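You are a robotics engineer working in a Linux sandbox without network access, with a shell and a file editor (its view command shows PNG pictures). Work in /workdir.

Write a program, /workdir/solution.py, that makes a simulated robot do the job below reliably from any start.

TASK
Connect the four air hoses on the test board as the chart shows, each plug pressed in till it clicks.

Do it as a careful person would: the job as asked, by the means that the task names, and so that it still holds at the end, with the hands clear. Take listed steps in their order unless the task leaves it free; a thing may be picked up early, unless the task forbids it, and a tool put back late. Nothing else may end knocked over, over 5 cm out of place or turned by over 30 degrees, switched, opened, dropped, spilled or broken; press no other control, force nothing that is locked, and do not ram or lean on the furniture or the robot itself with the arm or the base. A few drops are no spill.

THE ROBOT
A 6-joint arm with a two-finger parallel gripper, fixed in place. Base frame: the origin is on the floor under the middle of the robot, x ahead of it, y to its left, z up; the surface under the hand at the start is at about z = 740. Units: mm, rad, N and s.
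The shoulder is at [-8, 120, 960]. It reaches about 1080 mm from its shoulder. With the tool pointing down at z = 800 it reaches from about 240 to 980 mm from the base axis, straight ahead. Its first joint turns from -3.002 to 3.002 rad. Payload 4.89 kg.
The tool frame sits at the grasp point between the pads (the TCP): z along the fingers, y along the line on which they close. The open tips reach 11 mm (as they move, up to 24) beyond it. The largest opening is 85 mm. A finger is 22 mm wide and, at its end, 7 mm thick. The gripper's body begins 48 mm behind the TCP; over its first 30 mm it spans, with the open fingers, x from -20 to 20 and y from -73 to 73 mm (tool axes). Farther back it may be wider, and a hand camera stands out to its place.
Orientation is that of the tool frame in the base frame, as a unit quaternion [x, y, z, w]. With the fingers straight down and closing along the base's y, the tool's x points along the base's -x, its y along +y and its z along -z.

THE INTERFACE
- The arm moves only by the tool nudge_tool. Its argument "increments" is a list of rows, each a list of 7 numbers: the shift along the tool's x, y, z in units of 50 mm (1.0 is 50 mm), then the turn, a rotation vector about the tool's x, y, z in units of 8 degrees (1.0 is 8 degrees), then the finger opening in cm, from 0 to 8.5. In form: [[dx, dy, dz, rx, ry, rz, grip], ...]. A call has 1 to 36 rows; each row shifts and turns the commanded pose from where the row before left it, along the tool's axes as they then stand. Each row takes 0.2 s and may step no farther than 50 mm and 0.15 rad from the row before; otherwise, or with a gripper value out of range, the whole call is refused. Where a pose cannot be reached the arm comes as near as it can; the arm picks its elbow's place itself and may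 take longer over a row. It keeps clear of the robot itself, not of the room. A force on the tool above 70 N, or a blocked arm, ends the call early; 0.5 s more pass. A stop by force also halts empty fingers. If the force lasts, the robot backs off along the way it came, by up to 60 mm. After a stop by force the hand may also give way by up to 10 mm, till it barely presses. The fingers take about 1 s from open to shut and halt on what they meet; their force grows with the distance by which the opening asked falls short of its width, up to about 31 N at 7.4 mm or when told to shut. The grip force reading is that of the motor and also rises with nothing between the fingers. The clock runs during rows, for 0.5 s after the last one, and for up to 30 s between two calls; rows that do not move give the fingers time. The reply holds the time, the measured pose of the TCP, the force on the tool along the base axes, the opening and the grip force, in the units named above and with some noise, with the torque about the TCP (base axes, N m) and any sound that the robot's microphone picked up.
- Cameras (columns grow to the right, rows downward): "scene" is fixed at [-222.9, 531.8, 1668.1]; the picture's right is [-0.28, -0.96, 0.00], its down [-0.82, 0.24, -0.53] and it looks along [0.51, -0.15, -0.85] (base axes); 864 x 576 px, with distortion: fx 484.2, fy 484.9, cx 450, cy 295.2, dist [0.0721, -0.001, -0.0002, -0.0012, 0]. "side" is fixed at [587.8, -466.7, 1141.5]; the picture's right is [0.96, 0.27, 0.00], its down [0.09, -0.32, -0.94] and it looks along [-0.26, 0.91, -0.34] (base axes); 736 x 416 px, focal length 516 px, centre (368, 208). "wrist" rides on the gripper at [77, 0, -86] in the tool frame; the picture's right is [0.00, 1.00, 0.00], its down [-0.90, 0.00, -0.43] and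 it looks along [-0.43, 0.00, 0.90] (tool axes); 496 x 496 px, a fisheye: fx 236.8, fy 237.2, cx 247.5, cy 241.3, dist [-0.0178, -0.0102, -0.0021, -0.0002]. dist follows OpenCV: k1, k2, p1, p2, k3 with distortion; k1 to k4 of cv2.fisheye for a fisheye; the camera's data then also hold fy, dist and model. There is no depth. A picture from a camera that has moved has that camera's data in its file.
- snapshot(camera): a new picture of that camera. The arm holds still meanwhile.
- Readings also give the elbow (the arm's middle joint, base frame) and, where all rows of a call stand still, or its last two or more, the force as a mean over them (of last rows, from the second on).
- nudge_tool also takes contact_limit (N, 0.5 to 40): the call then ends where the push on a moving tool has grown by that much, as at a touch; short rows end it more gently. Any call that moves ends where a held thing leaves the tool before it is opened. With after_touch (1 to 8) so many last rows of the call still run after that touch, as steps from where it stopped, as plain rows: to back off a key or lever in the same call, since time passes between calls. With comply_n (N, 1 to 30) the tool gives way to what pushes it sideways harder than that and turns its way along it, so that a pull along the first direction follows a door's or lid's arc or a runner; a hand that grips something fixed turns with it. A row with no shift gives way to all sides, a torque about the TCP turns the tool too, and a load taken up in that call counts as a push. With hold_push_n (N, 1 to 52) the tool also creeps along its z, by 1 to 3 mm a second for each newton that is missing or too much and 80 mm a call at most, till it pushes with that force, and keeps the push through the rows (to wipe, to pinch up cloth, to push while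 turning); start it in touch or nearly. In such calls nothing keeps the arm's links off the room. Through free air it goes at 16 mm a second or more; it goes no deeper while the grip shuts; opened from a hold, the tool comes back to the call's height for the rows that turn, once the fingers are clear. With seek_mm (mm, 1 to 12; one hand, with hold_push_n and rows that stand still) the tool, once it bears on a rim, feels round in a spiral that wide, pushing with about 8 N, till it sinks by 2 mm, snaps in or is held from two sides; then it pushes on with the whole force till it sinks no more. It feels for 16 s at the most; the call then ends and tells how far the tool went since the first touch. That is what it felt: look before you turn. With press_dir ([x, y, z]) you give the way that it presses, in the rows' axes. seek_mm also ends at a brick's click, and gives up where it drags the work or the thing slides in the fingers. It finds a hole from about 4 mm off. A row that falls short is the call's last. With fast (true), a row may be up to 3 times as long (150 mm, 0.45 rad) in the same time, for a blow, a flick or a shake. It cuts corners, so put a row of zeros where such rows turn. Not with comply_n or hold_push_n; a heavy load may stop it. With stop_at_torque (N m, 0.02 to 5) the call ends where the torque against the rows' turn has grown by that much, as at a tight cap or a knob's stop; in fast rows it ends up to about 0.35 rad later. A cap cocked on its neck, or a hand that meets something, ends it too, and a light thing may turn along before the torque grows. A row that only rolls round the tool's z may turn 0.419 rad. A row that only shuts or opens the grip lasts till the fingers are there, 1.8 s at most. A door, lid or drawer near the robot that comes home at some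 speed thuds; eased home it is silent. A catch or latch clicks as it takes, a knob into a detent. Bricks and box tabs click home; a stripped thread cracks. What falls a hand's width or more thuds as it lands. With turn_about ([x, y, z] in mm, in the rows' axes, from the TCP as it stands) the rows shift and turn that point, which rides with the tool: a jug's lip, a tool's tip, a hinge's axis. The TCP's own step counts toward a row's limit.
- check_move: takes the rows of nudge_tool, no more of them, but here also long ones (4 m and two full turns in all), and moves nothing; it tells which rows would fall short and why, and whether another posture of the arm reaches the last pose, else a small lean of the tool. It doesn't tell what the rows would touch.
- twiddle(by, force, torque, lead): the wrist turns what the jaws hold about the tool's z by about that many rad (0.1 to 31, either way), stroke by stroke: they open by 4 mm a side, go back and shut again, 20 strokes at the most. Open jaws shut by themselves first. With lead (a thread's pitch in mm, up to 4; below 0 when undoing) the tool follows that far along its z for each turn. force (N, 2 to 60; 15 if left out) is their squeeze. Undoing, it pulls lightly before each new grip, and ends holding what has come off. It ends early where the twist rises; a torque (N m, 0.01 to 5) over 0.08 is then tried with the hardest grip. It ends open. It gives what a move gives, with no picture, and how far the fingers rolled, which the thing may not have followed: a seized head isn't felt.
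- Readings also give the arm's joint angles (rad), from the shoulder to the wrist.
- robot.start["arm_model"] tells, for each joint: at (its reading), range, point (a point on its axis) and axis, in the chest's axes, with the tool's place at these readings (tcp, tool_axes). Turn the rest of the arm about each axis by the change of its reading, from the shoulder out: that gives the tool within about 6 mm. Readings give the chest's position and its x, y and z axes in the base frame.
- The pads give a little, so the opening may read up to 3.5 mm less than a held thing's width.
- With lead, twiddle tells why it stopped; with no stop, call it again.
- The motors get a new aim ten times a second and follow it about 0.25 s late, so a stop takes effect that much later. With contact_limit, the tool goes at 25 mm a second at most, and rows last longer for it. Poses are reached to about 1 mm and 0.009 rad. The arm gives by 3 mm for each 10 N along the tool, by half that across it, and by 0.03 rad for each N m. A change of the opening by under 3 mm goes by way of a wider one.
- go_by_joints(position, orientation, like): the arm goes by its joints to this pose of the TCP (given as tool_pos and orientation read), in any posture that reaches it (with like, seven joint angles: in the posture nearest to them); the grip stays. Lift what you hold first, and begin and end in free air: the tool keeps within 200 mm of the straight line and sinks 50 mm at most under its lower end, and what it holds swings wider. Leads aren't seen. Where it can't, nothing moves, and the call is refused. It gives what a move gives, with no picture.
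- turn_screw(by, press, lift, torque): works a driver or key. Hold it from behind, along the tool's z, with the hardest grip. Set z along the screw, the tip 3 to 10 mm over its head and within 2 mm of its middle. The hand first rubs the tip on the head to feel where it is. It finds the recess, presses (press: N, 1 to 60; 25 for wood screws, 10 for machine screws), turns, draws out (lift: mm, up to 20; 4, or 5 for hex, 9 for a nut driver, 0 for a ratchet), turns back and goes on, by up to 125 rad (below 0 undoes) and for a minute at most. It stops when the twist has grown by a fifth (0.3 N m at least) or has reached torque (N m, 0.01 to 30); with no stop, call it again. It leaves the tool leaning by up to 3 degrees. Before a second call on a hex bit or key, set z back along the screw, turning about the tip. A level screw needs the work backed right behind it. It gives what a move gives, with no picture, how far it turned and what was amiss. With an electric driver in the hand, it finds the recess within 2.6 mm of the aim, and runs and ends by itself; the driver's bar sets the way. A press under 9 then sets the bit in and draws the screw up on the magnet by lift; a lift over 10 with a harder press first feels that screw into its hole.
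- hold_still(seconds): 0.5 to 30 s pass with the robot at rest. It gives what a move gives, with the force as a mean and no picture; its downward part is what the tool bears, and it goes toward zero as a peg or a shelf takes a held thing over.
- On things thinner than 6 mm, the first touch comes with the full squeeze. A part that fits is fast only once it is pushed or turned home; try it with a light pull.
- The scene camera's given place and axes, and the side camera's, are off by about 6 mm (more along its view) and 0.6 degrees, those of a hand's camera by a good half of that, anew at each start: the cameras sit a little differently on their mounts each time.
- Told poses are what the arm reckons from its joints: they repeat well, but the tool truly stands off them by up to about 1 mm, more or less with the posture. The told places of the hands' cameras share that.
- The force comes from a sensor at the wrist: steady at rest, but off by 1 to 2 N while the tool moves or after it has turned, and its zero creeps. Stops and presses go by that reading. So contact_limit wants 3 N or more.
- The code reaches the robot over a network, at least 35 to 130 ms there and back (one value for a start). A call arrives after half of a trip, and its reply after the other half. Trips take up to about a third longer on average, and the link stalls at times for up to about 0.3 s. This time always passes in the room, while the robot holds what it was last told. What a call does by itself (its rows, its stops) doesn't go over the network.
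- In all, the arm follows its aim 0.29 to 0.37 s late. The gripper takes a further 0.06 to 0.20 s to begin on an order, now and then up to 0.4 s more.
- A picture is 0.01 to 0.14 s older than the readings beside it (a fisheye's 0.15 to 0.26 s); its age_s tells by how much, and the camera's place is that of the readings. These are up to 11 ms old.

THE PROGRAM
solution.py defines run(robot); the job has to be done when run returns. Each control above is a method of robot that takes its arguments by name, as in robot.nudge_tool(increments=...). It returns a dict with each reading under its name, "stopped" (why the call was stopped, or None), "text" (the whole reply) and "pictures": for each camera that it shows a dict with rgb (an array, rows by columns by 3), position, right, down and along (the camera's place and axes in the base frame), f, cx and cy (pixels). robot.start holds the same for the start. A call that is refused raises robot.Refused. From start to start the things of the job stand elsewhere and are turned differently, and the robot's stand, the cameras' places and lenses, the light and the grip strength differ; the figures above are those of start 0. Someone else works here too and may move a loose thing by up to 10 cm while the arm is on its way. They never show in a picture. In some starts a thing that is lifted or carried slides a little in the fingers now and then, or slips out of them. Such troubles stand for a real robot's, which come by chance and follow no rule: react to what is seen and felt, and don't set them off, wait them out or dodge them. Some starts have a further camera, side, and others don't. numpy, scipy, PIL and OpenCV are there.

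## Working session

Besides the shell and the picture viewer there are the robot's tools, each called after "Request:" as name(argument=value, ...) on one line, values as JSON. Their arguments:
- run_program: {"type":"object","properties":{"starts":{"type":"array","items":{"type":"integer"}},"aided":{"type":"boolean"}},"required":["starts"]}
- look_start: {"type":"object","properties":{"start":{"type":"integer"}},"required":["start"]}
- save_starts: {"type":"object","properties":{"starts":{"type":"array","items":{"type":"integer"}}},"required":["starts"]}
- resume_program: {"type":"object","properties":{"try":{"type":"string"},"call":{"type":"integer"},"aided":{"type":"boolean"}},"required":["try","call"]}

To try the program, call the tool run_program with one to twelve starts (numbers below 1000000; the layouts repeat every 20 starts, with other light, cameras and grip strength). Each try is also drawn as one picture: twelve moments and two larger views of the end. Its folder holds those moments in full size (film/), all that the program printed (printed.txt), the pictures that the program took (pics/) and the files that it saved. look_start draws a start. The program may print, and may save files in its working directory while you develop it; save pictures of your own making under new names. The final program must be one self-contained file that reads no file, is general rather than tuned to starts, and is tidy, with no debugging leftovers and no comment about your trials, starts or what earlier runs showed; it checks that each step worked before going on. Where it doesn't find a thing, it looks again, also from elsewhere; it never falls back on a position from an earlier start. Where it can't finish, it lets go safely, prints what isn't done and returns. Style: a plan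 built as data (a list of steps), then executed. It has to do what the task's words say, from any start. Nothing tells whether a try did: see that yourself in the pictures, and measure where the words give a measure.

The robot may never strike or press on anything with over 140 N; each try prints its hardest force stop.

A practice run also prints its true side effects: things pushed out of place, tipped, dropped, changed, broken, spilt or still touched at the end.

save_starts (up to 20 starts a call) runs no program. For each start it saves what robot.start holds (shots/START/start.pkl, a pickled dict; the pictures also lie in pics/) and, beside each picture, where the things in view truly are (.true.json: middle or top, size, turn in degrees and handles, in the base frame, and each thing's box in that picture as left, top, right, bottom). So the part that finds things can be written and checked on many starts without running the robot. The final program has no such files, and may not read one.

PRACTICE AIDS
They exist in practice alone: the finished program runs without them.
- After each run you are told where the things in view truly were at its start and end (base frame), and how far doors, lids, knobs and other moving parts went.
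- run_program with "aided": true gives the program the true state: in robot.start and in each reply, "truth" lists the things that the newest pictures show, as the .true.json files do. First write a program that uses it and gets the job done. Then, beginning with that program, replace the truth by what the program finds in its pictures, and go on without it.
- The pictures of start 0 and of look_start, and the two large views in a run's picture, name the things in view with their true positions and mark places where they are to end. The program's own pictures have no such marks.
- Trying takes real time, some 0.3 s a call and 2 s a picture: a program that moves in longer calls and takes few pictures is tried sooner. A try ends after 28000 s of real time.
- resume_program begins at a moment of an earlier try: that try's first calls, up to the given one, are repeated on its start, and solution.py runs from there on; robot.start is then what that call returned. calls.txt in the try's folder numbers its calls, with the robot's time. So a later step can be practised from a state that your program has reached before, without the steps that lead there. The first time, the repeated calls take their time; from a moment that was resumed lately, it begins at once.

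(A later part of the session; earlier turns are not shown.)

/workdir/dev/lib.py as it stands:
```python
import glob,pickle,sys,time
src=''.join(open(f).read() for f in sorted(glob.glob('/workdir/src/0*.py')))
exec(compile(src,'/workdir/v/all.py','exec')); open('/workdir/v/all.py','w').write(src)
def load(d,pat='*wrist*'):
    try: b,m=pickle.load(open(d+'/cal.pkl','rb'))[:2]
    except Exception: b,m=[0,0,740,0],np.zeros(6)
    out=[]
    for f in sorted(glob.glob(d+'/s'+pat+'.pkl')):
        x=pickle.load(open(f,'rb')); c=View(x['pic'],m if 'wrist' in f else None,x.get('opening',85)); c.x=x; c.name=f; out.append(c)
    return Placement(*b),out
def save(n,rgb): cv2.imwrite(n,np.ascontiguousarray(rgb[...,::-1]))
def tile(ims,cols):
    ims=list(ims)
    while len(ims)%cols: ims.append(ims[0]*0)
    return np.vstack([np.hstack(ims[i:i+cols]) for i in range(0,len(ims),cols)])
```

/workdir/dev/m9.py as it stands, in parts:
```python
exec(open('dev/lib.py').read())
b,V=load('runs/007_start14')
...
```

```bash
cd /workdir; head -c 1800 runs/008*/printed.txt; python3 - <<'EOF'
exec(open('dev/lib.py').read())
b,V=load('runs/008_start0','*side*')
ims=[]
for c in V:
    im=c.rgb[:,290:690].copy(); cv2.putText(im,c.name.split('/')[-1][:-4],(3,14),0,0.5,(255,255,0),1); ims.append(im)
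print(len(ims))
save('v/a.png',tile(ims[3:19],4))
EOF
```

```text
{'name': 'green plug', 'centre': [422.0, 104.0, 747.0], 'size': [16.0, 14.0, 47.0], 'yaw': -45.0, 'tilt': 90, 'foot_top_z': [740.0, 754.0]} [ 245.91759636 -108.55503305    7.        ]
opening 16.0
err [-0.29785061  0.11709615  4.06638207]
   [15] t=19.4 nudge_tool  snap [465.8, 388.4, 819.6] [1.3, 2.0, 22.1]
CLAMP OPEN depth [  0.20214939   0.11709615 -14.53361793] [ 0.38  4.47 17.73] snap
{'name': 'green plug', 'centre': [518.0, 223.0, 747.0], 'size': [16.0, 14.0, 47.0], 'yaw': -25.0, 'tilt': 90, 'foot_top_z': [736.0, 758.0]} [229.65414039  43.47292491   7.        ]
   [23] t=30.3 nudge_tool stopped in row 3: the force on the tool changed by as much as was aske None [529.2, 236.0, 766.8] [0.2, -0.2, 0.9]
opening 16.7
err [ 4.09355936 -1.16770259 68.38368322]
D depth [ 4.19355936 -1.16770259 68.48368322] [-0.9  3.2 -4.5] None
 pull [ 4.2 -1.  70.4] [-0.5  3.3 -4.5] None
 pull [ 4.2 -0.9 72.6] [-0.3  3.7 -4.8] None
 pull [ 4.3 -0.8 74.4] [-0.4  3.1 -4.8] None
 pull [ 4.1 -1.2 76.6] [-0.7  3.6 -4.8] None
 pull [ 4.1 -0.8 78.1] [-0.7  3.8 -4.9] None
 pull [ 4.3 -0.9 80.3] [-0.4  3.3 -4.7] None
 pull [ 4.  -0.8 82.2] [-0.3  3.5 -4.7] None
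   [43] t=52.4 nudge_tool  thud [379.2, 275.5, 911.3] [0.6, 0.8, -0.3]
{'name': 'blue plug', 'centre': [571.0, 129.0, 747.0], 'size': [16.0, 14.0, 47.0], 'yaw': -49.0, 'tilt': 90, 'foot_top_z': [740.0, 754.0]} [333.59883723  14.48154688   7.        ]
   [49] t=59.2 nudge_tool stopped in row 11: the force on the tool passed its limit at 70 N (the None [591.1, 143.0, 762.3] [-1.1, 4.1, -0.9]
opening 16.0
err [-2.52757068 -2.11067334  5.01432119]
   [79] t=93.7 nudge_tool stopped in row 1: the force on the tool changed by as much as was aske None [362.3, 489.1, 832.4] [1.0, 0.1, 0.1]
PUSH IN depth [-1.72757068 -1.81067334 -1.48567881] [ 1.28 18
```

View /workdir/v/a.png

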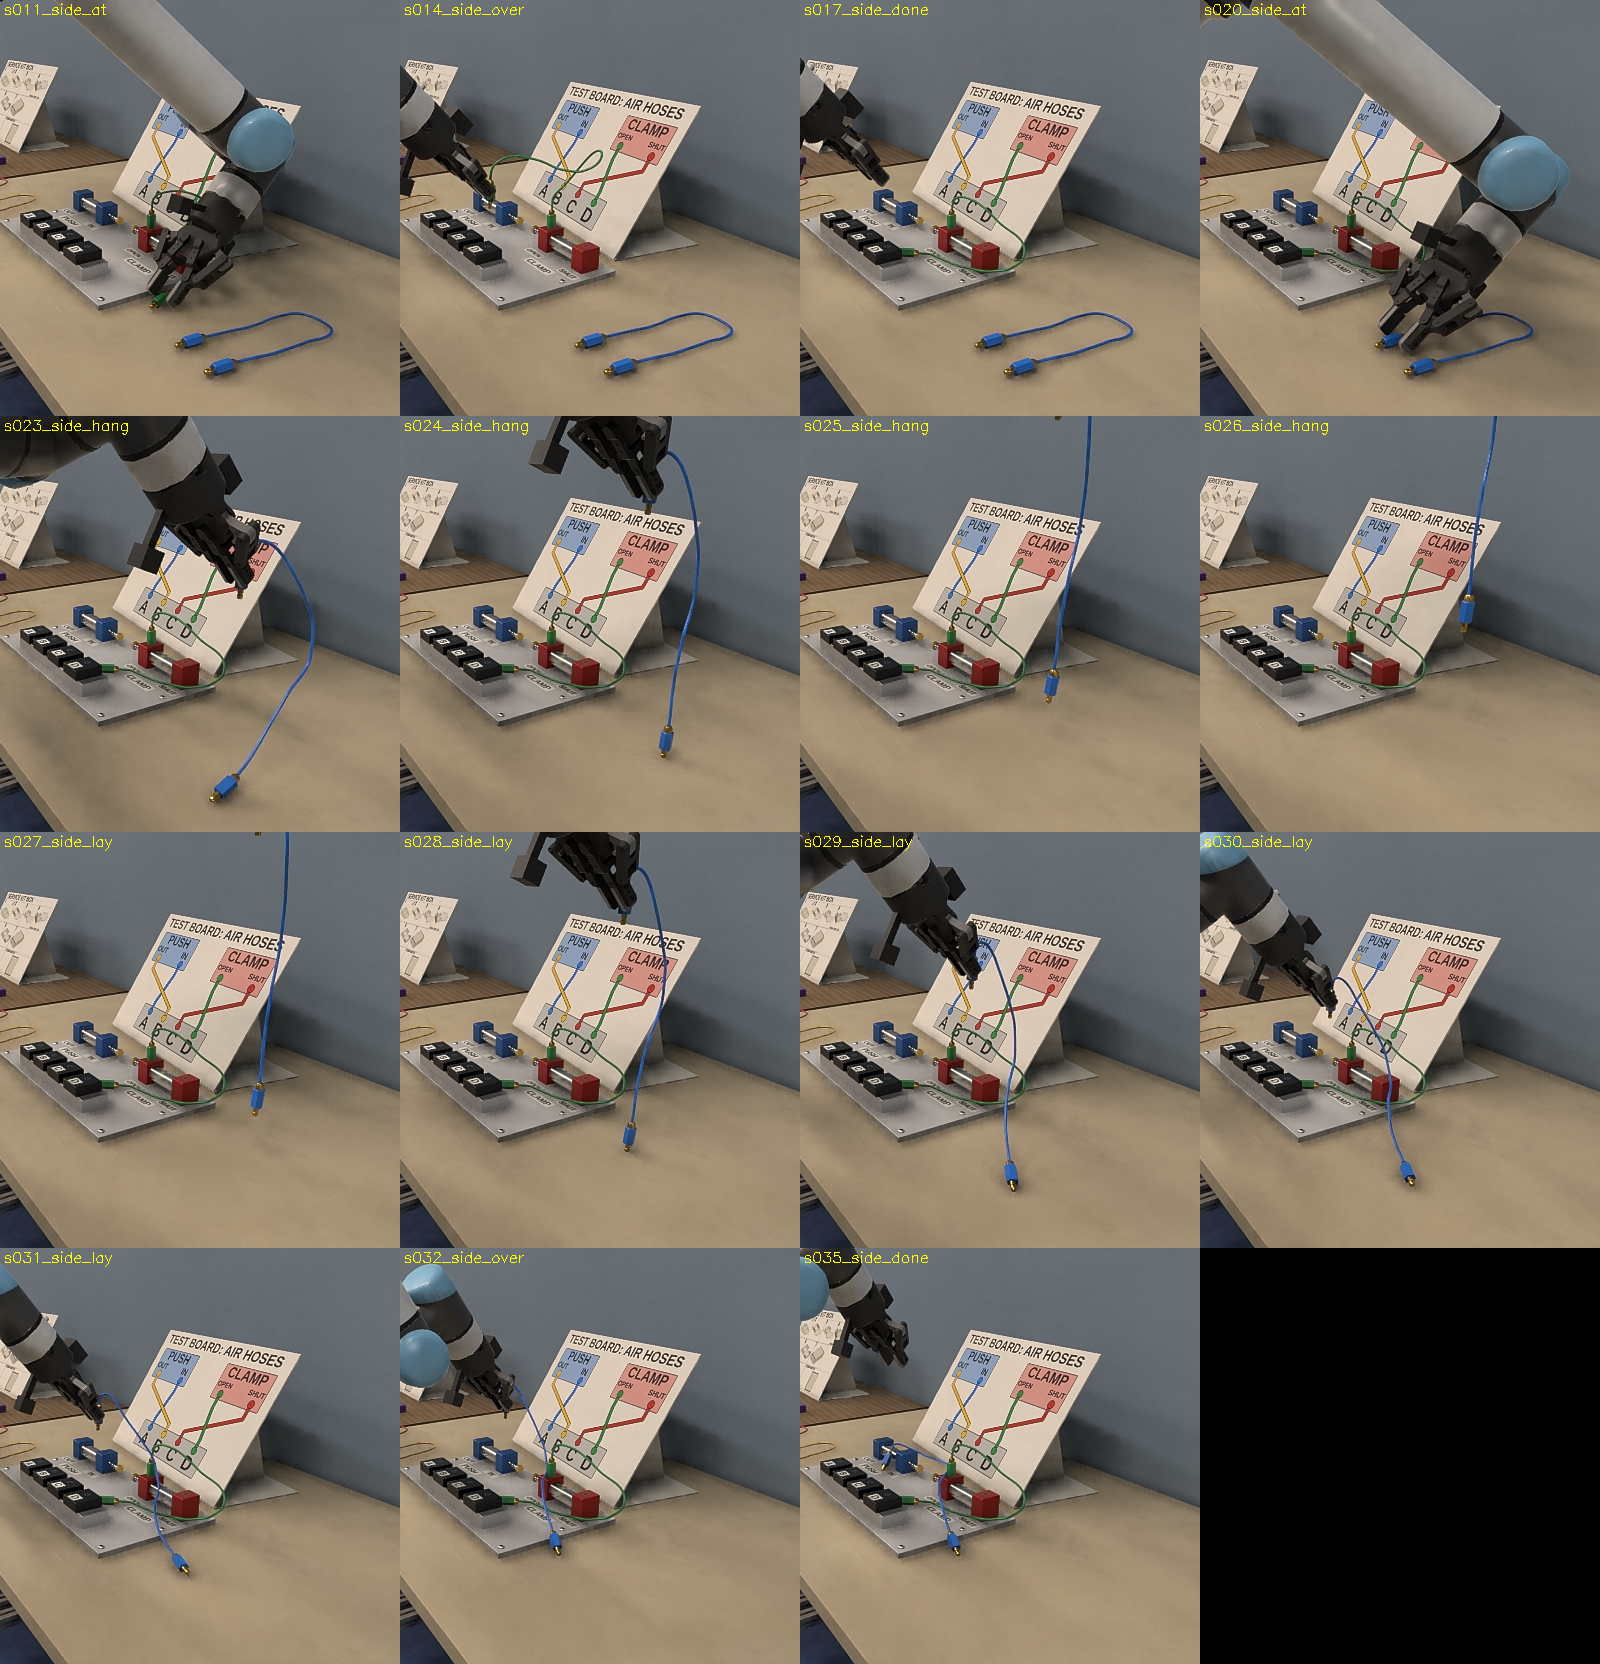

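```bash
cd /workdir && ls -la . src dev runs && cat src/01_base.py
```

```text
.:
total 60
drwxr-xr-x  9 agent agent  4096 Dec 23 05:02 .
drwxr-xr-x 22 root  root   4096 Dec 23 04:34 ..
drwxr-xr-x  2 agent agent  4096 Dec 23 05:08 dev
drwxr-xr-x  2 agent agent  4096 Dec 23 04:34 pics
drwxr-xr-x 18 agent agent  4096 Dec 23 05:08 runs
drwxr-xr-x 22 agent agent  4096 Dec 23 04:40 shots
-rw-r--r--  1 agent agent 21205 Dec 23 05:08 solution.py
drwxr-xr-x  2 agent agent  4096 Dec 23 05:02 src
drwxr-xr-x  3 agent agent  4096 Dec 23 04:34 start0
drwxr-xr-x  2 agent agent  4096 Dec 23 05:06 v

dev:
total 96
drwxr-xr-x 2 agent agent 4096 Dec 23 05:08 .
drwxr-xr-x 9 agent agent 4096 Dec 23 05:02 ..
-rw-r--r-- 1 agent agent  361 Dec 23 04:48 b0.pkl
-rw-r--r-- 1 agent agent 2676 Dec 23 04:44 base0.py
-rw-r--r-- 1 agent agent 1702 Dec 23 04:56 boards.pkl
-rw-r--r-- 1 agent agent 1482 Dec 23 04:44 cam0.py
-rw-r--r-- 1 agent agent 1191 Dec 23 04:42 e1.py
-rw-r--r-- 1 agent agent 1270 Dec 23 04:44 e2.py
-rw-r--r-- 1 agent agent 2027 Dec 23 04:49 e3.py
-rw-r--r-- 1 agent agent 2118 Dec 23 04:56 e4.py
-rw-r--r-- 1 agent agent 1796 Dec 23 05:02 e5.py
-rw-r--r-- 1 agent agent 2921 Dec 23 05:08 e6.py
-rw-r--r-- 1 agent agent  782 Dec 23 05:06 lib.py
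-rw-r--r-- 1 agent agent 1047 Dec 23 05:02 log.py
-rw-r--r-- 1 agent agent  492 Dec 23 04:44 m1.py
-rw-r--r-- 1 agent agent  553 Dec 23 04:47 m2.py
-rw-r--r-- 1 agent agent 2979 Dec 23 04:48 m3.py
-rw-r--r-- 1 agent agent 1001 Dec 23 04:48 m4.py
-rw-r--r-- 1 agent agent 1172 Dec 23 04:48 m5.py
-rw-r--r-- 1 agent agent 2091 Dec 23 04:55 m6.py
-rw-r--r-- 1 agent agent  955 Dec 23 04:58 m7.py
-rw-r--r-- 1 agent agent  542 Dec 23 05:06 m8.py
-rw-r--r-- 1 agent agent 1295 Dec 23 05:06 m9.py
-rw-r--r-- 1 agent agent  802 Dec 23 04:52 mont.py

runs:
total 72
drwxr-xr-x 18 agent agent 4096 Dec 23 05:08 .
drwxr-xr-x  9 agent agent 4096 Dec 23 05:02 ..
drwxr-xr-x  3 agent agent 4096 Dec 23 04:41 002_start12
drwxr-xr-x  4 agent agent 4096 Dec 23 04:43 003_start0
drwxr-xr-x  4 agent agent 4096 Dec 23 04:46 004_start0
drwxr-xr-x  4 agent agent 4096 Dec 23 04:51 005_start0
drwxr-xr-x  4 agent agent 4096 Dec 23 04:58 006_start0
drwxr-xr-x  4 agent agent 4096 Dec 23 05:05 007_start1
drwxr-xr-x  4 agent agent 4096 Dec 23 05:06 007_start12
drwxr-xr-x  4 agent agent 4096 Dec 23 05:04 007_start14
drwxr-xr-x  4 agent agent 4096 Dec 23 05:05 007_start16
drwxr-xr-x  4 agent agent 4096 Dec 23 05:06 007_start19
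drwxr-xr-x  4 agent agent 4096 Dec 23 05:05 007_start3
drwxr-xr-x  4 agent agent 4096 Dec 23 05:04 007_start5
drwxr-xr-x  4 agent agent 4096 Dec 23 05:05 007_start6
drwxr-xr-x  4 agent agent 4096 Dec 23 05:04 007_start8
drwxr-xr-x  4 agent agent 4096 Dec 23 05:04 007_start9
drwxr-xr-x  4 agent agent 4096 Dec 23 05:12 008_start0

src:
total 32
drwxr-xr-x 2 agent agent 4096 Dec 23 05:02 .
drwxr-xr-x 9 agent agent 4096 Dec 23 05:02 ..
-rw-r--r-- 1 agent agent 4338 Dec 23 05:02 01_base.py
-rw-r--r-- 1 agent agent 6559 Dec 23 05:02 02_arm.py
-rw-r--r-- 1 agent agent 6340 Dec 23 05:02 03_board.py
"""Connects the four air hoses of the test board as its chart shows.

Units are mm, rad and N; positions are in the robot's base frame unless a name says otherwise.
The board frame has u along the valve row (A to D), v toward the cylinders and z up from the bench.
"""
import itertools
from collections import namedtuple

import cv2
import numpy as np
from scipy import ndimage
from scipy.optimize import least_squares
from scipy.spatial.transform import Rotation

UP = np.array([0.0, 0.0, 1.0])
BENCH_Z = 740.0

Pose = namedtuple("Pose", "p R")


class Trouble(Exception):
    """A step did not work out."""


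# ---------------------------------------------------------------- geometry

def unit(v):
    v = np.asarray(v, float)
    return v / (np.linalg.norm(v, axis=-1, keepdims=True) + 1e-12)


def length(v):
    return np.linalg.norm(v, axis=-1)


def turn(rotvec):
    return Rotation.from_rotvec(rotvec).as_matrix()


def heading(angle):
    return np.array([np.cos(angle), np.sin(angle), 0.0])


def bearing(v):
    return float(np.arctan2(v[1], v[0]))


def angle_between(a, b):
    return float(np.arccos(np.clip(unit(a) @ unit(b), -1, 1)))


def across(v, axis):
    """The part of v that is square to the unit vector axis."""
    return v - axis * (v @ axis)


def frame(z, x):
    """Axes with the given z and with x as near to the given one as can be."""
    z = unit(z)
    x = unit(across(np.asarray(x, float), z))
    return np.column_stack([x, np.cross(z, x), z])


def shifted(pose, by):
    return Pose(pose.p + by, pose.R)


def peak_offset(a, b, c):
    """Where the parabola through three evenly spaced values peaks, from the middle one."""
    bend = a - 2 * b + c
    return 0.5 * (a - c) / bend if bend < 0 else 0.0


# ---------------------------------------------------------------- cameras

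CAMERA_PLACE = np.array([76.8, 0.0, -86.2])
CAMERA_AXES = np.array([[0.0, -0.9026, -0.4305], [1.0, 0.0, 0.0], [0.0, -0.4305, 0.9026]])


class View:
    """A picture with its camera. mount corrects the told place and axes of the camera."""

    def __init__(self, picture, mount=None, opening=85.0):
        self.rgb = np.ascontiguousarray(picture["rgb"])
        axes = np.column_stack([picture["right"], picture["down"], picture["along"]])
        self.told = Pose(np.array(picture["position"], float), Rotation.from_matrix(axes).as_matrix())
        self.focal = np.array([picture["f"], picture.get("fy", picture["f"])], float)
        self.centre = np.array([picture["cx"], picture["cy"]], float)
        self.dist = np.array(picture.get("dist", np.zeros(5)), float)
        self.fisheye = picture.get("model") == "fisheye"
        self.opening = opening
        self.remount(np.zeros(6) if mount is None else mount)

    def remount(self, mount):
        self.p = self.told.p + self.told.R @ mount[:3]
        self.R = self.told.R @ turn(mount[3:])

    @property
    def tool(self):
        """Where the tool stood when a wrist picture was taken."""
        R = Rotation.from_matrix(self.told.R @ CAMERA_AXES.T).as_matrix()
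        return Pose(self.told.p - R @ CAMERA_PLACE, R)

    def project(self, points):
        """Pixel of each point; points outside the lens's field land far off the picture."""
        q = (np.asarray(points, float) - self.p) @ self.R
        x, y, z = q[..., 0], q[..., 1], q[..., 2]
        r, k = np.hypot(x, y) + 1e-9, self.dist
        t = np.arctan2(r, z)
        if self.fisheye:
            s = t * t
            gain = t * (1 + s * (k[0] + s * (k[1] + s * (k[2] + s * k[3])))) / r
            xy = np.stack([x * gain, y * gain], -1)
        else:
            x, y = x / np.maximum(z, 1e-6), y / np.maximum(z, 1e-6)
            s = np.minimum(x * x + y * y, 9.0)
            gain = 1 + s * (k[0] + s * (k[1] + s * k[4]))
            xy = np.stack([x * gain + 2 * k[2] * x * y + k[3] * (s + 2 * x * x),
                           y * gain + k[2] * (s + 2 * y * y) + 2 * k[3] * x * y], -1)
        return np.where((t < 1.2)[..., None], xy * self.focal + self.centre, -1000.0)

    def sample(self, points, image=None, smooth=cv2.INTER_LINEAR):
        """The picture, or a map of the same size, at a grid of points."""
        pixel = self.project(points).astype(np.float32)
        return cv2.remap(self.rgb if image is None else image, pixel[..., 0], pixel[..., 1], smooth)
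```

```bash
cd /workdir && cat src/02_arm.py src/03_board.py
```

```text
# ---------------------------------------------------------------- the arm

class Kinematics:
    """Joint angles and link places for tool poses, in the elbow-up posture of the start."""

    def __init__(self, start):
        model = start["arm_model"]
        point = np.array(model["point"]) + np.array(start["chest position"])
        tcp = np.array(model["tcp"]) + np.array(start["chest position"])
        side, tool_z = unit(model["axis"][1]), np.array(model["tool_axes"][2])
        self.base = point[0]
        self.tool_length = (tcp - point[5]) @ tool_z
        wrist = tcp - self.tool_length * tool_z
        self.upper_arm = length(across(point[3] - point[1], side))
        self.forearm = length(across(point[4] - point[3], side))
        self.wrist_link = length(across(wrist - point[4], side))
        self.shoulder_side, self.elbow_side, self.wrist_side = (
            (p - self.base) @ side for p in (point[1], point[3], wrist))
        self.limits = np.array(model["range"])[[0, 1, 3, 4, 5, 6]]

    def solve(self, p, R):
        """For N poses: joint angles (N, 6; NaN out of reach) and the places of the joints."""
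        x, z = R[:, :, 0], R[:, :, 2]
        wrist = p - self.tool_length * z
        d = wrist - self.base
        with np.errstate(invalid="ignore"):
            swing = np.arctan2(d[:, 1], d[:, 0]) - np.arcsin(self.wrist_side / length(d[:, :2]))
            ahead = np.stack([np.cos(swing), np.sin(swing), 0 * swing], -1)
            side = np.cross(UP, ahead)
            pitch = np.arctan2(-np.sum(z * ahead, -1), -z[:, 2])
            link = np.cos(pitch)[:, None] * ahead - np.sin(pitch)[:, None] * UP
            knuckle = wrist - self.wrist_link * link
            out, up = np.sum((knuckle - self.base) * ahead, -1), knuckle[:, 2] - self.base[2]
            a, b = self.upper_arm, self.forearm
            bend = np.arccos((out ** 2 + up ** 2 - a * a - b * b) / (2 * a * b))
            lean = np.arctan2(out, up) - np.arctan2(b * np.sin(bend), a + b * np.cos(bend))
            tip = np.arccos(np.sum(z * side, -1))
            roll = np.arctan2(-np.sum(x * np.cross(z, link), -1), -np.sum(x * link, -1))
        elbow = self.base + a * (np.sin(lean)[:, None] * ahead + np.cos(lean)[:, None] * UP)
        joints = np.stack([swing, lean, bend, lean + bend - pitch, tip, roll], -1)
        return joints, dict(wrist=wrist, knuckle=knuckle, elbow=elbow, side=side)

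    @staticmethod
    def axes(joints):
        """The tool's axes at these joint angles."""
        swing, lean, bend, nod, tip, roll = joints
        ahead = heading(swing)
        side, pitch = np.cross(UP, ahead), lean + bend - nod
        link = np.cos(pitch) * ahead - np.sin(pitch) * UP
        z = np.cos(tip) * side - np.sin(tip) * (np.sin(pitch) * ahead + np.cos(pitch) * UP)
        return frame(z, -link * np.cos(roll) - np.cross(z, link) * np.sin(roll))

    def between(self, a, b, step=45.0, swivel=0.14):
        """Poses from a to b: the TCP goes straight and the wrist turns the way its joints allow."""
        ends, _ = self.solve(np.array([a.p, b.p]), np.array([a.R, b.R]))
        if np.isnan(ends).any():
            raise Trouble("a pose is out of reach")
        blend = [self.axes(q) for q in np.linspace(ends[0], ends[1], 9)]
        angle = max(Rotation.from_matrix(r.T @ s).magnitude() for r, s in zip(blend, blend[1:])) * 8
        count = max(1, int(np.ceil(max(length(b.p - a.p) / step, angle / swivel))))
        return [Pose(a.p + t * (b.p - a.p), self.axes(ends[0] + t * (ends[1] - ends[0])))
                for t in np.arange(1, count + 1) / count]


class Arm:
    """Moves the tool through poses, and keeps track of the pose that it was last told."""

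    MAX_ROWS = 36

    def __init__(self, robot):
        self.robot = robot
        self.kin = Kinematics(robot.start)
        self.mount = np.zeros(6)
        self.grip = 85.0
        self.reply = robot.start
        self.offset = View(robot.start["pictures"]["wrist"]).tool.p - robot.start["tool_pos"]
        self.aim = self.pose

    @property
    def pose(self):
        """The measured pose, in the coordinates in which the wrist camera's places are told."""
        return Pose(np.array(self.reply["tool_pos"]) + self.offset,
                    Rotation.from_quat(self.reply["orientation"]).as_matrix())

    @property
    def force(self):
        return np.array(self.reply.get("mean force", self.reply["contact_force"]), float)

    @property
    def opening(self):
        return float(self.reply["opening"])

    def rows(self, start, poses):
        rows = []
        for a, b in zip([start] + poses, poses):
            spin = Rotation.from_matrix(a.R.T @ b.R).as_rotvec()
            rows.append([float(v) for v in (*(a.R.T @ (b.p - a.p) / 50), *(spin / np.radians(8)), self.grip / 10)])
        return rows

    def route(self, start, waypoints, step=45.0, swivel=0.14):
        return [pose for a, b in zip([start] + waypoints, waypoints)
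                for pose in self.kin.between(a, b, step, swivel)]

    def follow(self, poses, **options):
        """Goes through the poses, one row each. Tells whether the last one was reached."""
        for i in range(0, len(poses), self.MAX_ROWS):
            part = poses[i:i + self.MAX_ROWS]
            self.reply = self.robot.nudge_tool(increments=self.rows(self.aim, part), **options)
            self.aim = part[-1]
            if self.reply["stopped"]:
                self.aim = self.pose
                return False
        return True

    def move(self, *waypoints, step=45.0, swivel=0.14, rest=0, **options):
        poses = self.route(self.aim, list(waypoints), step, swivel)
        return self.follow(poses + poses[-1:] * rest, **options)

        self.grip = opening
        self.follow([self.aim])

    def wait(self, seconds=0.5):
        self.reply = self.robot.hold_still(seconds=seconds)

    def picture(self):
        """A wrist picture; the arm has to be at rest."""
        view = View(self.robot.snapshot(camera="wrist")["pictures"]["wrist"], self.mount, self.opening)
        offset = view.tool.p - self.reply["tool_pos"]
        self.aim = shifted(self.aim, offset - self.offset)
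        self.offset = offset
        return view


def gaze(target, distance, facing, lean=0.0):
    """A tool pose that shows the target clear of the fingers; the tool leans toward facing."""
    R = frame(np.sin(lean) * facing - np.cos(lean) * UP, -facing)
    return Pose(target - distance * unit(R[:, 2] - 0.1 * R[:, 0]) - R @ CAMERA_PLACE, R)


# ---------------------------------------------------------------- the board

PORT_HEIGHT = 53.0
VALVE_PORTS = {"A": (-90, 0), "B": (-30, 0), "C": (30, 0), "D": (90, 0)}
CYLINDER_PORTS = {"PUSH OUT": (-170, 142), "PUSH IN": (-75, 142), "CLAMP OPEN": (75, 142), "CLAMP SHUT": (170, 142)}
PORTS = {**VALVE_PORTS, **CYLINDER_PORTS}
LABEL_V = -23.5


class Placement:
    """A frame that stands on the bench."""

    def __init__(self, x, y, z, yaw):
        self.values = np.array([x, y, z, yaw], float)
        self.origin, self.R = self.values[:3], turn(yaw * UP)
        self.u, self.v = self.R[:, 0], self.R[:, 1]

    def world(self, local):
        return np.asarray(local, float) @ self.R.T + self.origin

    def local(self, world):
        return (np.asarray(world, float) - self.origin) @ self.R

    def port(self, name):
        return self.world([*PORTS[name], PORT_HEIGHT])


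def best_placement(maps, xs, ys, yaws, score):
    """The best (score, x, y, yaw) of a pattern on maps seen from above.

    score gets a function that gives a map as it is found at (u, v) from every possible origin.
    """
    step, best = xs[1] - xs[0], (-np.inf, 0.0, 0.0, 0.0)
    for yaw in yaws:
        def at(name, u, v):
            dx, dy = turn(yaw * UP)[:2, :2] @ (u, v) / step
            return cv2.warpAffine(maps[name], np.array([[1, 0, dx], [0, 1, dy]]), (len(xs), len(ys)),
                                  flags=cv2.INTER_NEAREST | cv2.WARP_INVERSE_MAP)
        total = score(at)
        if total is not None and total.max() > best[0]:
            row, column = np.unravel_index(total.argmax(), total.shape)
            best = (float(total.max()), xs[column], ys[row], yaw)
    return best


def spot_board(view, step=3.0):
    """A rough placement of the board in one view, with a score of up to 8.8."""
    xs = ys = np.arange(-1000, 1000, step)
    x, y = np.meshgrid(xs, ys)
    top = view.sample(np.stack([x, y, np.full_like(x, BENCH_Z + PORT_HEIGHT)], -1)).astype(np.float32) + 4
    r, g, b = cv2.split(top)
    red = np.clip((r / np.maximum(g, b) - 1.7) / 0.6, 0, 1)
    blue = np.clip((b / r - 1.4) / 0.5, 0, 1) * np.clip((b / g - 1.05) / 0.15, 0, 1)
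    maps = dict(red=cv2.GaussianBlur(red, (0, 0), 6 / step), blue=cv2.GaussianBlur(blue, (0, 0), 6 / step),
                light=np.log(cv2.GaussianBlur(top.mean(2), (0, 0), 2.5 / step)))

    def score(at):
        blocks = sum(at("blue" if u < 0 else "red", u, v) for u, v in CYLINDER_PORTS.values())
        if blocks.max() < 2:
            return None
        for u, _ in VALVE_PORTS.values():
            around = np.maximum.reduce([at("light", u - 17, -20), at("light", u + 17, -20), at("light", u, 0)])
            blocks += np.clip(at("light", u, LABEL_V) - around, -0.5, 1.2)
        return blocks

    total, x, y, yaw = best_placement(maps, xs, ys, np.radians(np.arange(-180, 180, 2.0)), score)
    return total, Placement(x, y, BENCH_Z, yaw)


class BoardMarks:
    """Measures the port rings and valve labels; fits the board and the camera's mount to them."""

    SCALE = 4
    MARKS = ([("valve", u, v) for u, v in VALVE_PORTS.values()]
             + [("cylinder", u, v) for u, v in CYLINDER_PORTS.values()]
             + [("label", u, LABEL_V) for u, _ in VALVE_PORTS.values()])

    def __init__(self):
        a, b = self.grid(14)
        label = (abs(a) < 10.5) & (abs(b) < 10)
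        r = np.hypot(*self.grid(7.5))
        shapes = dict(label=label, valve=np.select([r < 3.9, r < 5.2], [-0.3, 1.0]),
                      cylinder=np.select([r < 3.9, r < 5.2], [-1.0, 0.2]))
        self.templates = {kind: cv2.GaussianBlur(shape.astype(np.float32), (0, 0), 0.6 * self.SCALE)
                          for kind, shape in shapes.items()}

    def grid(self, half):
        ticks = np.arange(-round(half * self.SCALE), round(half * self.SCALE) + 1) / self.SCALE
        return np.meshgrid(ticks, ticks)

    def measure(self, view, board, reach):
        """(place on the board, pixel) of each mark that is found within reach of where it is expected."""
        found = []
        for kind, u, v in self.MARKS:
            template = self.templates[kind]
            a, b = self.grid(len(template) // 2 / self.SCALE + reach)
            patch = view.sample(board.world(np.stack([u + a, v + b, a * 0 + PORT_HEIGHT], -1)),
                                smooth=cv2.INTER_CUBIC).astype(np.float32)
            patch = patch.max(2) if kind == "cylinder" else patch.mean(2)
            if kind == "label":
                patch = cv2.morphologyEx(patch, cv2.MORPH_CLOSE, np.ones((21, 21)))
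            match = cv2.matchTemplate(patch, template, cv2.TM_CCOEFF_NORMED)
            y, x = np.unravel_index(match.argmax(), match.shape)
            if match[y, x] > (0.8 if kind == "label" else 0.6) and 0 < min(x, y) and max(x, y) < len(match) - 1:
                du = (x + peak_offset(*match[y, x - 1:x + 2]) - len(match) // 2) / self.SCALE
                dv = (y + peak_offset(*match[y - 1:y + 2, x]) - len(match) // 2) / self.SCALE
                found.append(((u, v, PORT_HEIGHT), view.project(board.world([u + du, v + dv, PORT_HEIGHT]))))
        return found

    def fit(self, views, board, mount, reach, mount_play=1.0):
        """The refined board and mount, and for each view the number of marks that agree with them."""
        seen = [self.measure(view, board, reach) for view in views]
        seen = [(view, *map(np.array, zip(*found))) if found else (view, np.zeros((0, 3)), np.zeros((0, 2)))
                for view, found in zip(views, seen)]
        play = mount_play * np.array([4, 4, 4, 0.007, 0.007, 0.007])
        start = mount if mount_play < 1 else np.zeros(6)

        def misses(x):
            for view in views:
                view.remount(x[4:])
            return [view.project(Placement(*x[:4]).world(places)) - pixels for view, places, pixels in seen]

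        def residuals(x):
            return np.concatenate([miss.ravel() for miss in misses(x)]
                                  + [0.15 * (x[4:] - start) / play, [0.15 * (x[2] - BENCH_Z)]])

        x = least_squares(residuals, np.r_[board.values, mount], loss="soft_l1", f_scale=0.3,
                          x_scale=[1, 1, 1, 0.01, 1, 1, 1, 0.01, 0.01, 0.01]).x
        return Placement(*x[:4]), x[4:], [int(np.sum(length(miss) < 0.8)) for miss in misses(x)]
```

```bash
cd /workdir && cat dev/log.py dev/lib.py dev/mont.py dev/e5.py dev/e6.py
```

```text
# ---- development logging
import pickle, time
class Logged:
    def __init__(s, robot):
        s._r=robot; s.start=robot.start; s.Refused=robot.Refused; s.n=0; s.tag=''; s.last=robot.start; s.calls=0; s.t0=time.time()
    def __getattr__(s, name):
        f=getattr(s._r,name)
        def call(**kw):
            rep=f(**kw)
            if name!='check_move': s.calls+=1
            if name=='snapshot':
                s.n+=1; cam=kw['camera']
                pickle.dump(dict(pic=dict(rep['pictures'][cam]),p=np.array(s.last['tool_pos']),R=Rotation.from_quat(s.last['orientation']).as_matrix(),opening=s.last['opening'],truth=rep.get('truth'),call=s.calls,tag=s.tag),open(f's{s.n:03d}_{cam}_{s.tag}.pkl','wb'))
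                s.truth=rep.get('truth')
            elif name!='check_move':
                s.last=rep
                if rep['stopped'] or rep.get('heard'): print(f'   [{s.calls}] t={rep["clock"]}',name,(rep['stopped'] or '')[:70],rep.get('heard'),rep['tool_pos'],rep['contact_force'])
            return rep
        return call
import glob,pickle,sys,time
src=''.join(open(f).read() for f in sorted(glob.glob('/workdir/src/0*.py')))
exec(compile(src,'/workdir/v/all.py','exec')); open('/workdir/v/all.py','w').write(src)
def load(d,pat='*wrist*'):
    try: b,m=pickle.load(open(d+'/cal.pkl','rb'))[:2]
    except Exception: b,m=[0,0,740,0],np.zeros(6)
    out=[]
    for f in sorted(glob.glob(d+'/s'+pat+'.pkl')):
        x=pickle.load(open(f,'rb')); c=View(x['pic'],m if 'wrist' in f else None,x.get('opening',85)); c.x=x; c.name=f; out.append(c)
    return Placement(*b),out
def save(n,rgb): cv2.imwrite(n,np.ascontiguousarray(rgb[...,::-1]))
def tile(ims,cols):
    ims=list(ims)
    while len(ims)%cols: ims.append(ims[0]*0)
    return np.vstack([np.hstack(ims[i:i+cols]) for i in range(0,len(ims),cols)])
import sys,glob,pickle,cv2,numpy as np
# mont.py rundir out cols size pattern...
d,out,cols,h=sys.argv[1],sys.argv[2],int(sys.argv[3]),int(sys.argv[4])
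ims=[]
for pat in sys.argv[5:]:
    for f in sorted(glob.glob(d+'/'+pat)):
        im=pickle.load(open(f,'rb'))['pic']['rgb'][...,::-1] if f.endswith('pkl') else cv2.imread(f)
        im=cv2.resize(np.ascontiguousarray(im),None,fx=h/im.shape[0],fy=h/im.shape[0],interpolation=cv2.INTER_AREA if h<im.shape[0] else cv2.INTER_CUBIC)
        cv2.putText(im,f.split('/')[-1][:-4],(3,14),0,0.5,(0,255,255),1); ims.append(im)
w=max(i.shape[1] for i in ims)
ims=[np.pad(i,((0,h-i.shape[0]),(0,w-i.shape[1]),(0,0))) for i in ims]
while len(ims)%cols: ims.append(ims[0]*0)
cv2.imwrite(out,np.vstack([np.hstack(ims[i:i+cols]) for i in range(0,len(ims),cols)]))
def run(robot):
    robot=Logged(robot)
    arm=Arm(robot)
    print('t0',time.time()%100000)
    score,board=max((spot_board(View(p)) for p in robot.start['pictures'].values()),key=lambda x:x[0])
    print('coarse',score,board.values)
    u,v=board.u,board.v
    arm.move(Pose(np.r_[arm.aim.p[:2],max(arm.aim.p[2],1060)],arm.aim.R))
    marks=BoardMarks()
    def look(local,dist,yaw,lean,tag):
        robot.tag=tag
        arm.move(gaze(board.world(local),dist,turn(UP*yaw)@board.v,lean),rest=2)
        return arm.picture()
    arm.move(shifted(gaze(board.world([0,40,53]),300,v),UP*80))
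    views=[look([0,40,53],300,0,0,'top')]
    score,board=spot_board(views[0]); print('wrist',score,board.values)
    board,arm.mount,n=marks.fit(views,board,arm.mount,12); print(n,board.values,arm.mount)
    for args in [([-150,40,0],330,1.3,0,'left'),([-330,20,0],330,0,0,'farleft'),([-40,70,53],230,-0.6,0.5,'tilt'),([0,280,130],330,0,0.8,'chart'),([40,70,53],230,0.6,0.5,'tilt'),([330,20,0],330,0,0,'farright'),([150,40,0],330,-1.3,0,'right')]:
        views.append(look(*args))
        board,arm.mount,n=marks.fit(views,board,arm.mount,7)
    board,arm.mount,n=marks.fit(views,board,arm.mount,2.5); print(n,np.round(board.values,4),np.round(arm.mount,4))
    pickle.dump((board.values,arm.mount),open('cal.pkl','wb'))
    arm.grip=36
    for uu in (330,-330):
        truth={(t['name'],tuple(t['centre'])):t for t in robot.start['truth'] if 'plug' in t['name']}
        P=np.array([t['centre'] for t in truth.values() if board.local(t['centre'])[0]*uu>0])
        c=board.local(P.mean(0))
        arm.move(shifted(gaze(P.mean(0),200,board.v),UP*100))
        look(c,190,0,0,'near'); look(c,190,0.9*np.sign(uu),0.5,'near')
        arm.move(shifted(arm.aim,UP*120))
    print('t1',time.time()%100000)
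def run(robot):
    robot=Logged(robot); arm=Arm(robot)
    board=Placement(324.87,354.65,740,np.radians(-45)); U,V=board.u,board.v
    def tool_for(n,down,a):
        down=unit(across(down,n)); return frame(np.cos(a)*down+np.sin(a)*n,np.cos(a)*n-np.sin(a)*down)
    def snap(tag,cams=('side',)):
        robot.tag=tag
        for c in cams: arm.picture() if c=='wrist' else robot.snapshot(camera=c)
    def find(col,near):
        snap('find',('wrist',))
        t=min((t for t in robot.truth if t['name']==col+' plug' and t['tilt']>45),key=lambda t:length(t['centre']-np.array(near))); print(t,board.local(t['centre']))
        n=turn(UP*np.radians(t['yaw']))@[0,-1,0]
        return np.array(t['centre'])-3*n,n
    def pick(c,n,al,gam=0):
        R=tool_for(turn(UP*gam)@n,-UP,al)
        nt=np.array([np.cos(al),0,np.sin(al)]); dt=np.array([-np.sin(al),0,np.cos(al)])
        g=dt*(11*np.sin(al)+24.5*np.cos(al)-6)+nt*(11*np.cos(al)+24.5*np.sin(al)+2.5-13)
        P=Pose(c-R@g,R); arm.grip=36
        arm.move(shifted(P,UP*170),shifted(P,UP*15)); arm.move(P,contact_limit=5,rest=2); snap('at',('side','wrist'))
        arm.set_grip(0); print('opening',arm.opening); snap('shut',('wrist',))
        arm.move(shifted(P,UP*110),step=25)
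        return g+26.5*nt
    def insert(tip,al,name,h,pull=0):
        R=tool_for(-UP,h,al); P=Pose(board.port(name)-R@tip,R)
        arm.move(shifted(P,UP*70),step=25,swivel=0.1,rest=2); snap('over',('side','wrist'))
        arm.move(shifted(P,UP*5),step=25,rest=2); snap('near',('wrist',)); print('err',arm.pose.p-P.p)
        f0=arm.force
        arm.move(shifted(P,-UP*24),contact_limit=25); print(name,'depth',arm.pose.p-P.p,arm.force-f0,arm.reply.get('heard'))
        for k in range(pull):
            arm.move(shifted(arm.aim,UP*2),rest=2); print(' pull',np.round(arm.pose.p-P.p,1),np.round(arm.force-f0,1),arm.reply.get('heard'))
        if pull: arm.move(shifted(P,-UP*14))
        arm.set_grip(30)
        arm.move(shifted(arm.aim,-R[:,2]*40),shifted(arm.aim,-R[:,2]*40+UP*130),rest=2); snap('done',('side','scene'))
    al=np.radians(50)
    arm.move(gaze(board.world([280,0,0]),300,V),rest=2)
    c,n=find('green',[422,104,747]); tip=pick(c,n,al); insert(tip,al,'CLAMP OPEN',V)
    arm.move(gaze(board.world([230,0,0]),300,V),rest=2)
    c,n=find('green',[500,200,747]); tip=pick(c,n,np.radians(45),-0.3); insert(tip,np.radians(45),'D',V,pull=7)
    arm.move(gaze(board.world([230,0,0]),300,V),rest=2)
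    c,n=find('blue',[571,129,747]); tip=pick(c,n,al)
    R=tool_for(-UP,V,al)
    for z in (1000,1100,1200,1300):
        arm.move(Pose(np.array([600,150,z]),R),step=25,rest=3); snap('hang')
    for z,uu in ((1200,330),(1100,290),(1000,200),(930,100),(910,0)):
        arm.move(Pose(board.world([uu,60,z-740]),R),step=25,rest=3); snap('lay')
    insert(tip,al,'PUSH IN',turn(UP*0.3)@V)
    arm.move(gaze(board.world([100,40,0]),330,V),rest=2); snap('end',('wrist',))
```

View /workdir/start0/pics/000_scene.png

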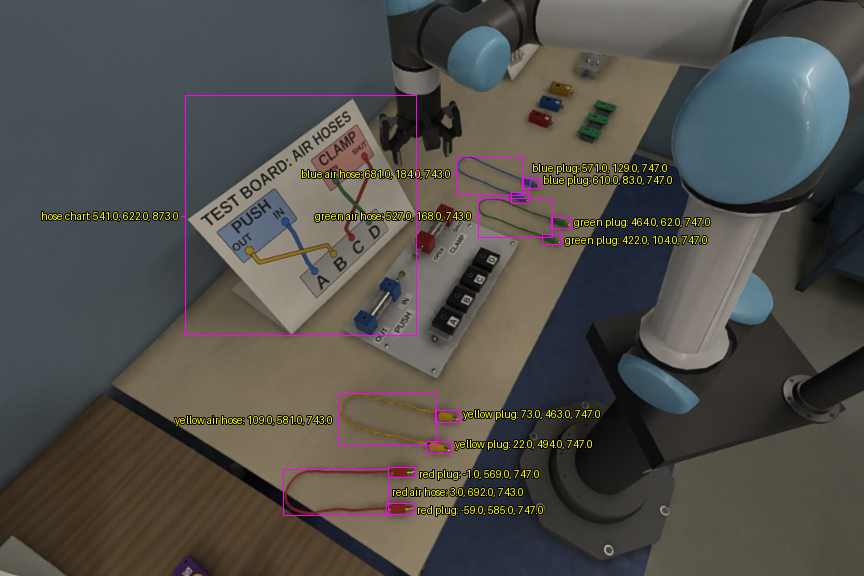

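```bash
cd /workdir && ls runs/007_start1 runs/008_start0 && python dev/mont.py runs/007_start1 v/a.png 4 400 's*wrist*.pkl'
```

```text
runs/007_start1:
cal.pkl
calls.txt
film
film.png
pics
printed.txt
s001_wrist_top.pkl
s002_wrist_left.pkl
s003_wrist_farleft.pkl
s004_wrist_tilt.pkl
s005_wrist_chart.pkl
s006_wrist_tilt.pkl
s007_wrist_farright.pkl
s008_wrist_right.pkl
s009_wrist_near.pkl
s010_wrist_near.pkl
s011_wrist_near.pkl
s012_wrist_near.pkl
solution.py

runs/008_start0:
calls.txt
film
film.png
pics
printed.txt
s001_wrist_find.pkl
s002_side_at.pkl
s003_wrist_at.pkl
s004_wrist_shut.pkl
s005_side_over.pkl
s006_wrist_over.pkl
s007_wrist_near.pkl
s008_side_done.pkl
s009_scene_done.pkl
s010_wrist_find.pkl
s011_side_at.pkl
s012_wrist_at.pkl
s013_wrist_shut.pkl
s014_side_over.pkl
s015_wrist_over.pkl
s016_wrist_near.pkl
s017_side_done.pkl
s018_scene_done.pkl
s019_wrist_find.pkl
s020_side_at.pkl
s021_wrist_at.pkl
s022_wrist_shut.pkl
s023_side_hang.pkl
s024_side_hang.pkl
s025_side_hang.pkl
s026_side_hang.pkl
s027_side_lay.pkl
s028_side_lay.pkl
s029_side_lay.pkl
s030_side_lay.pkl
s031_side_lay.pkl
s032_side_over.pkl
s033_wrist_over.pkl
s034_wrist_near.pkl
s035_side_done.pkl
s036_scene_done.pkl
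s037_wrist_end.pkl
solution.py
```

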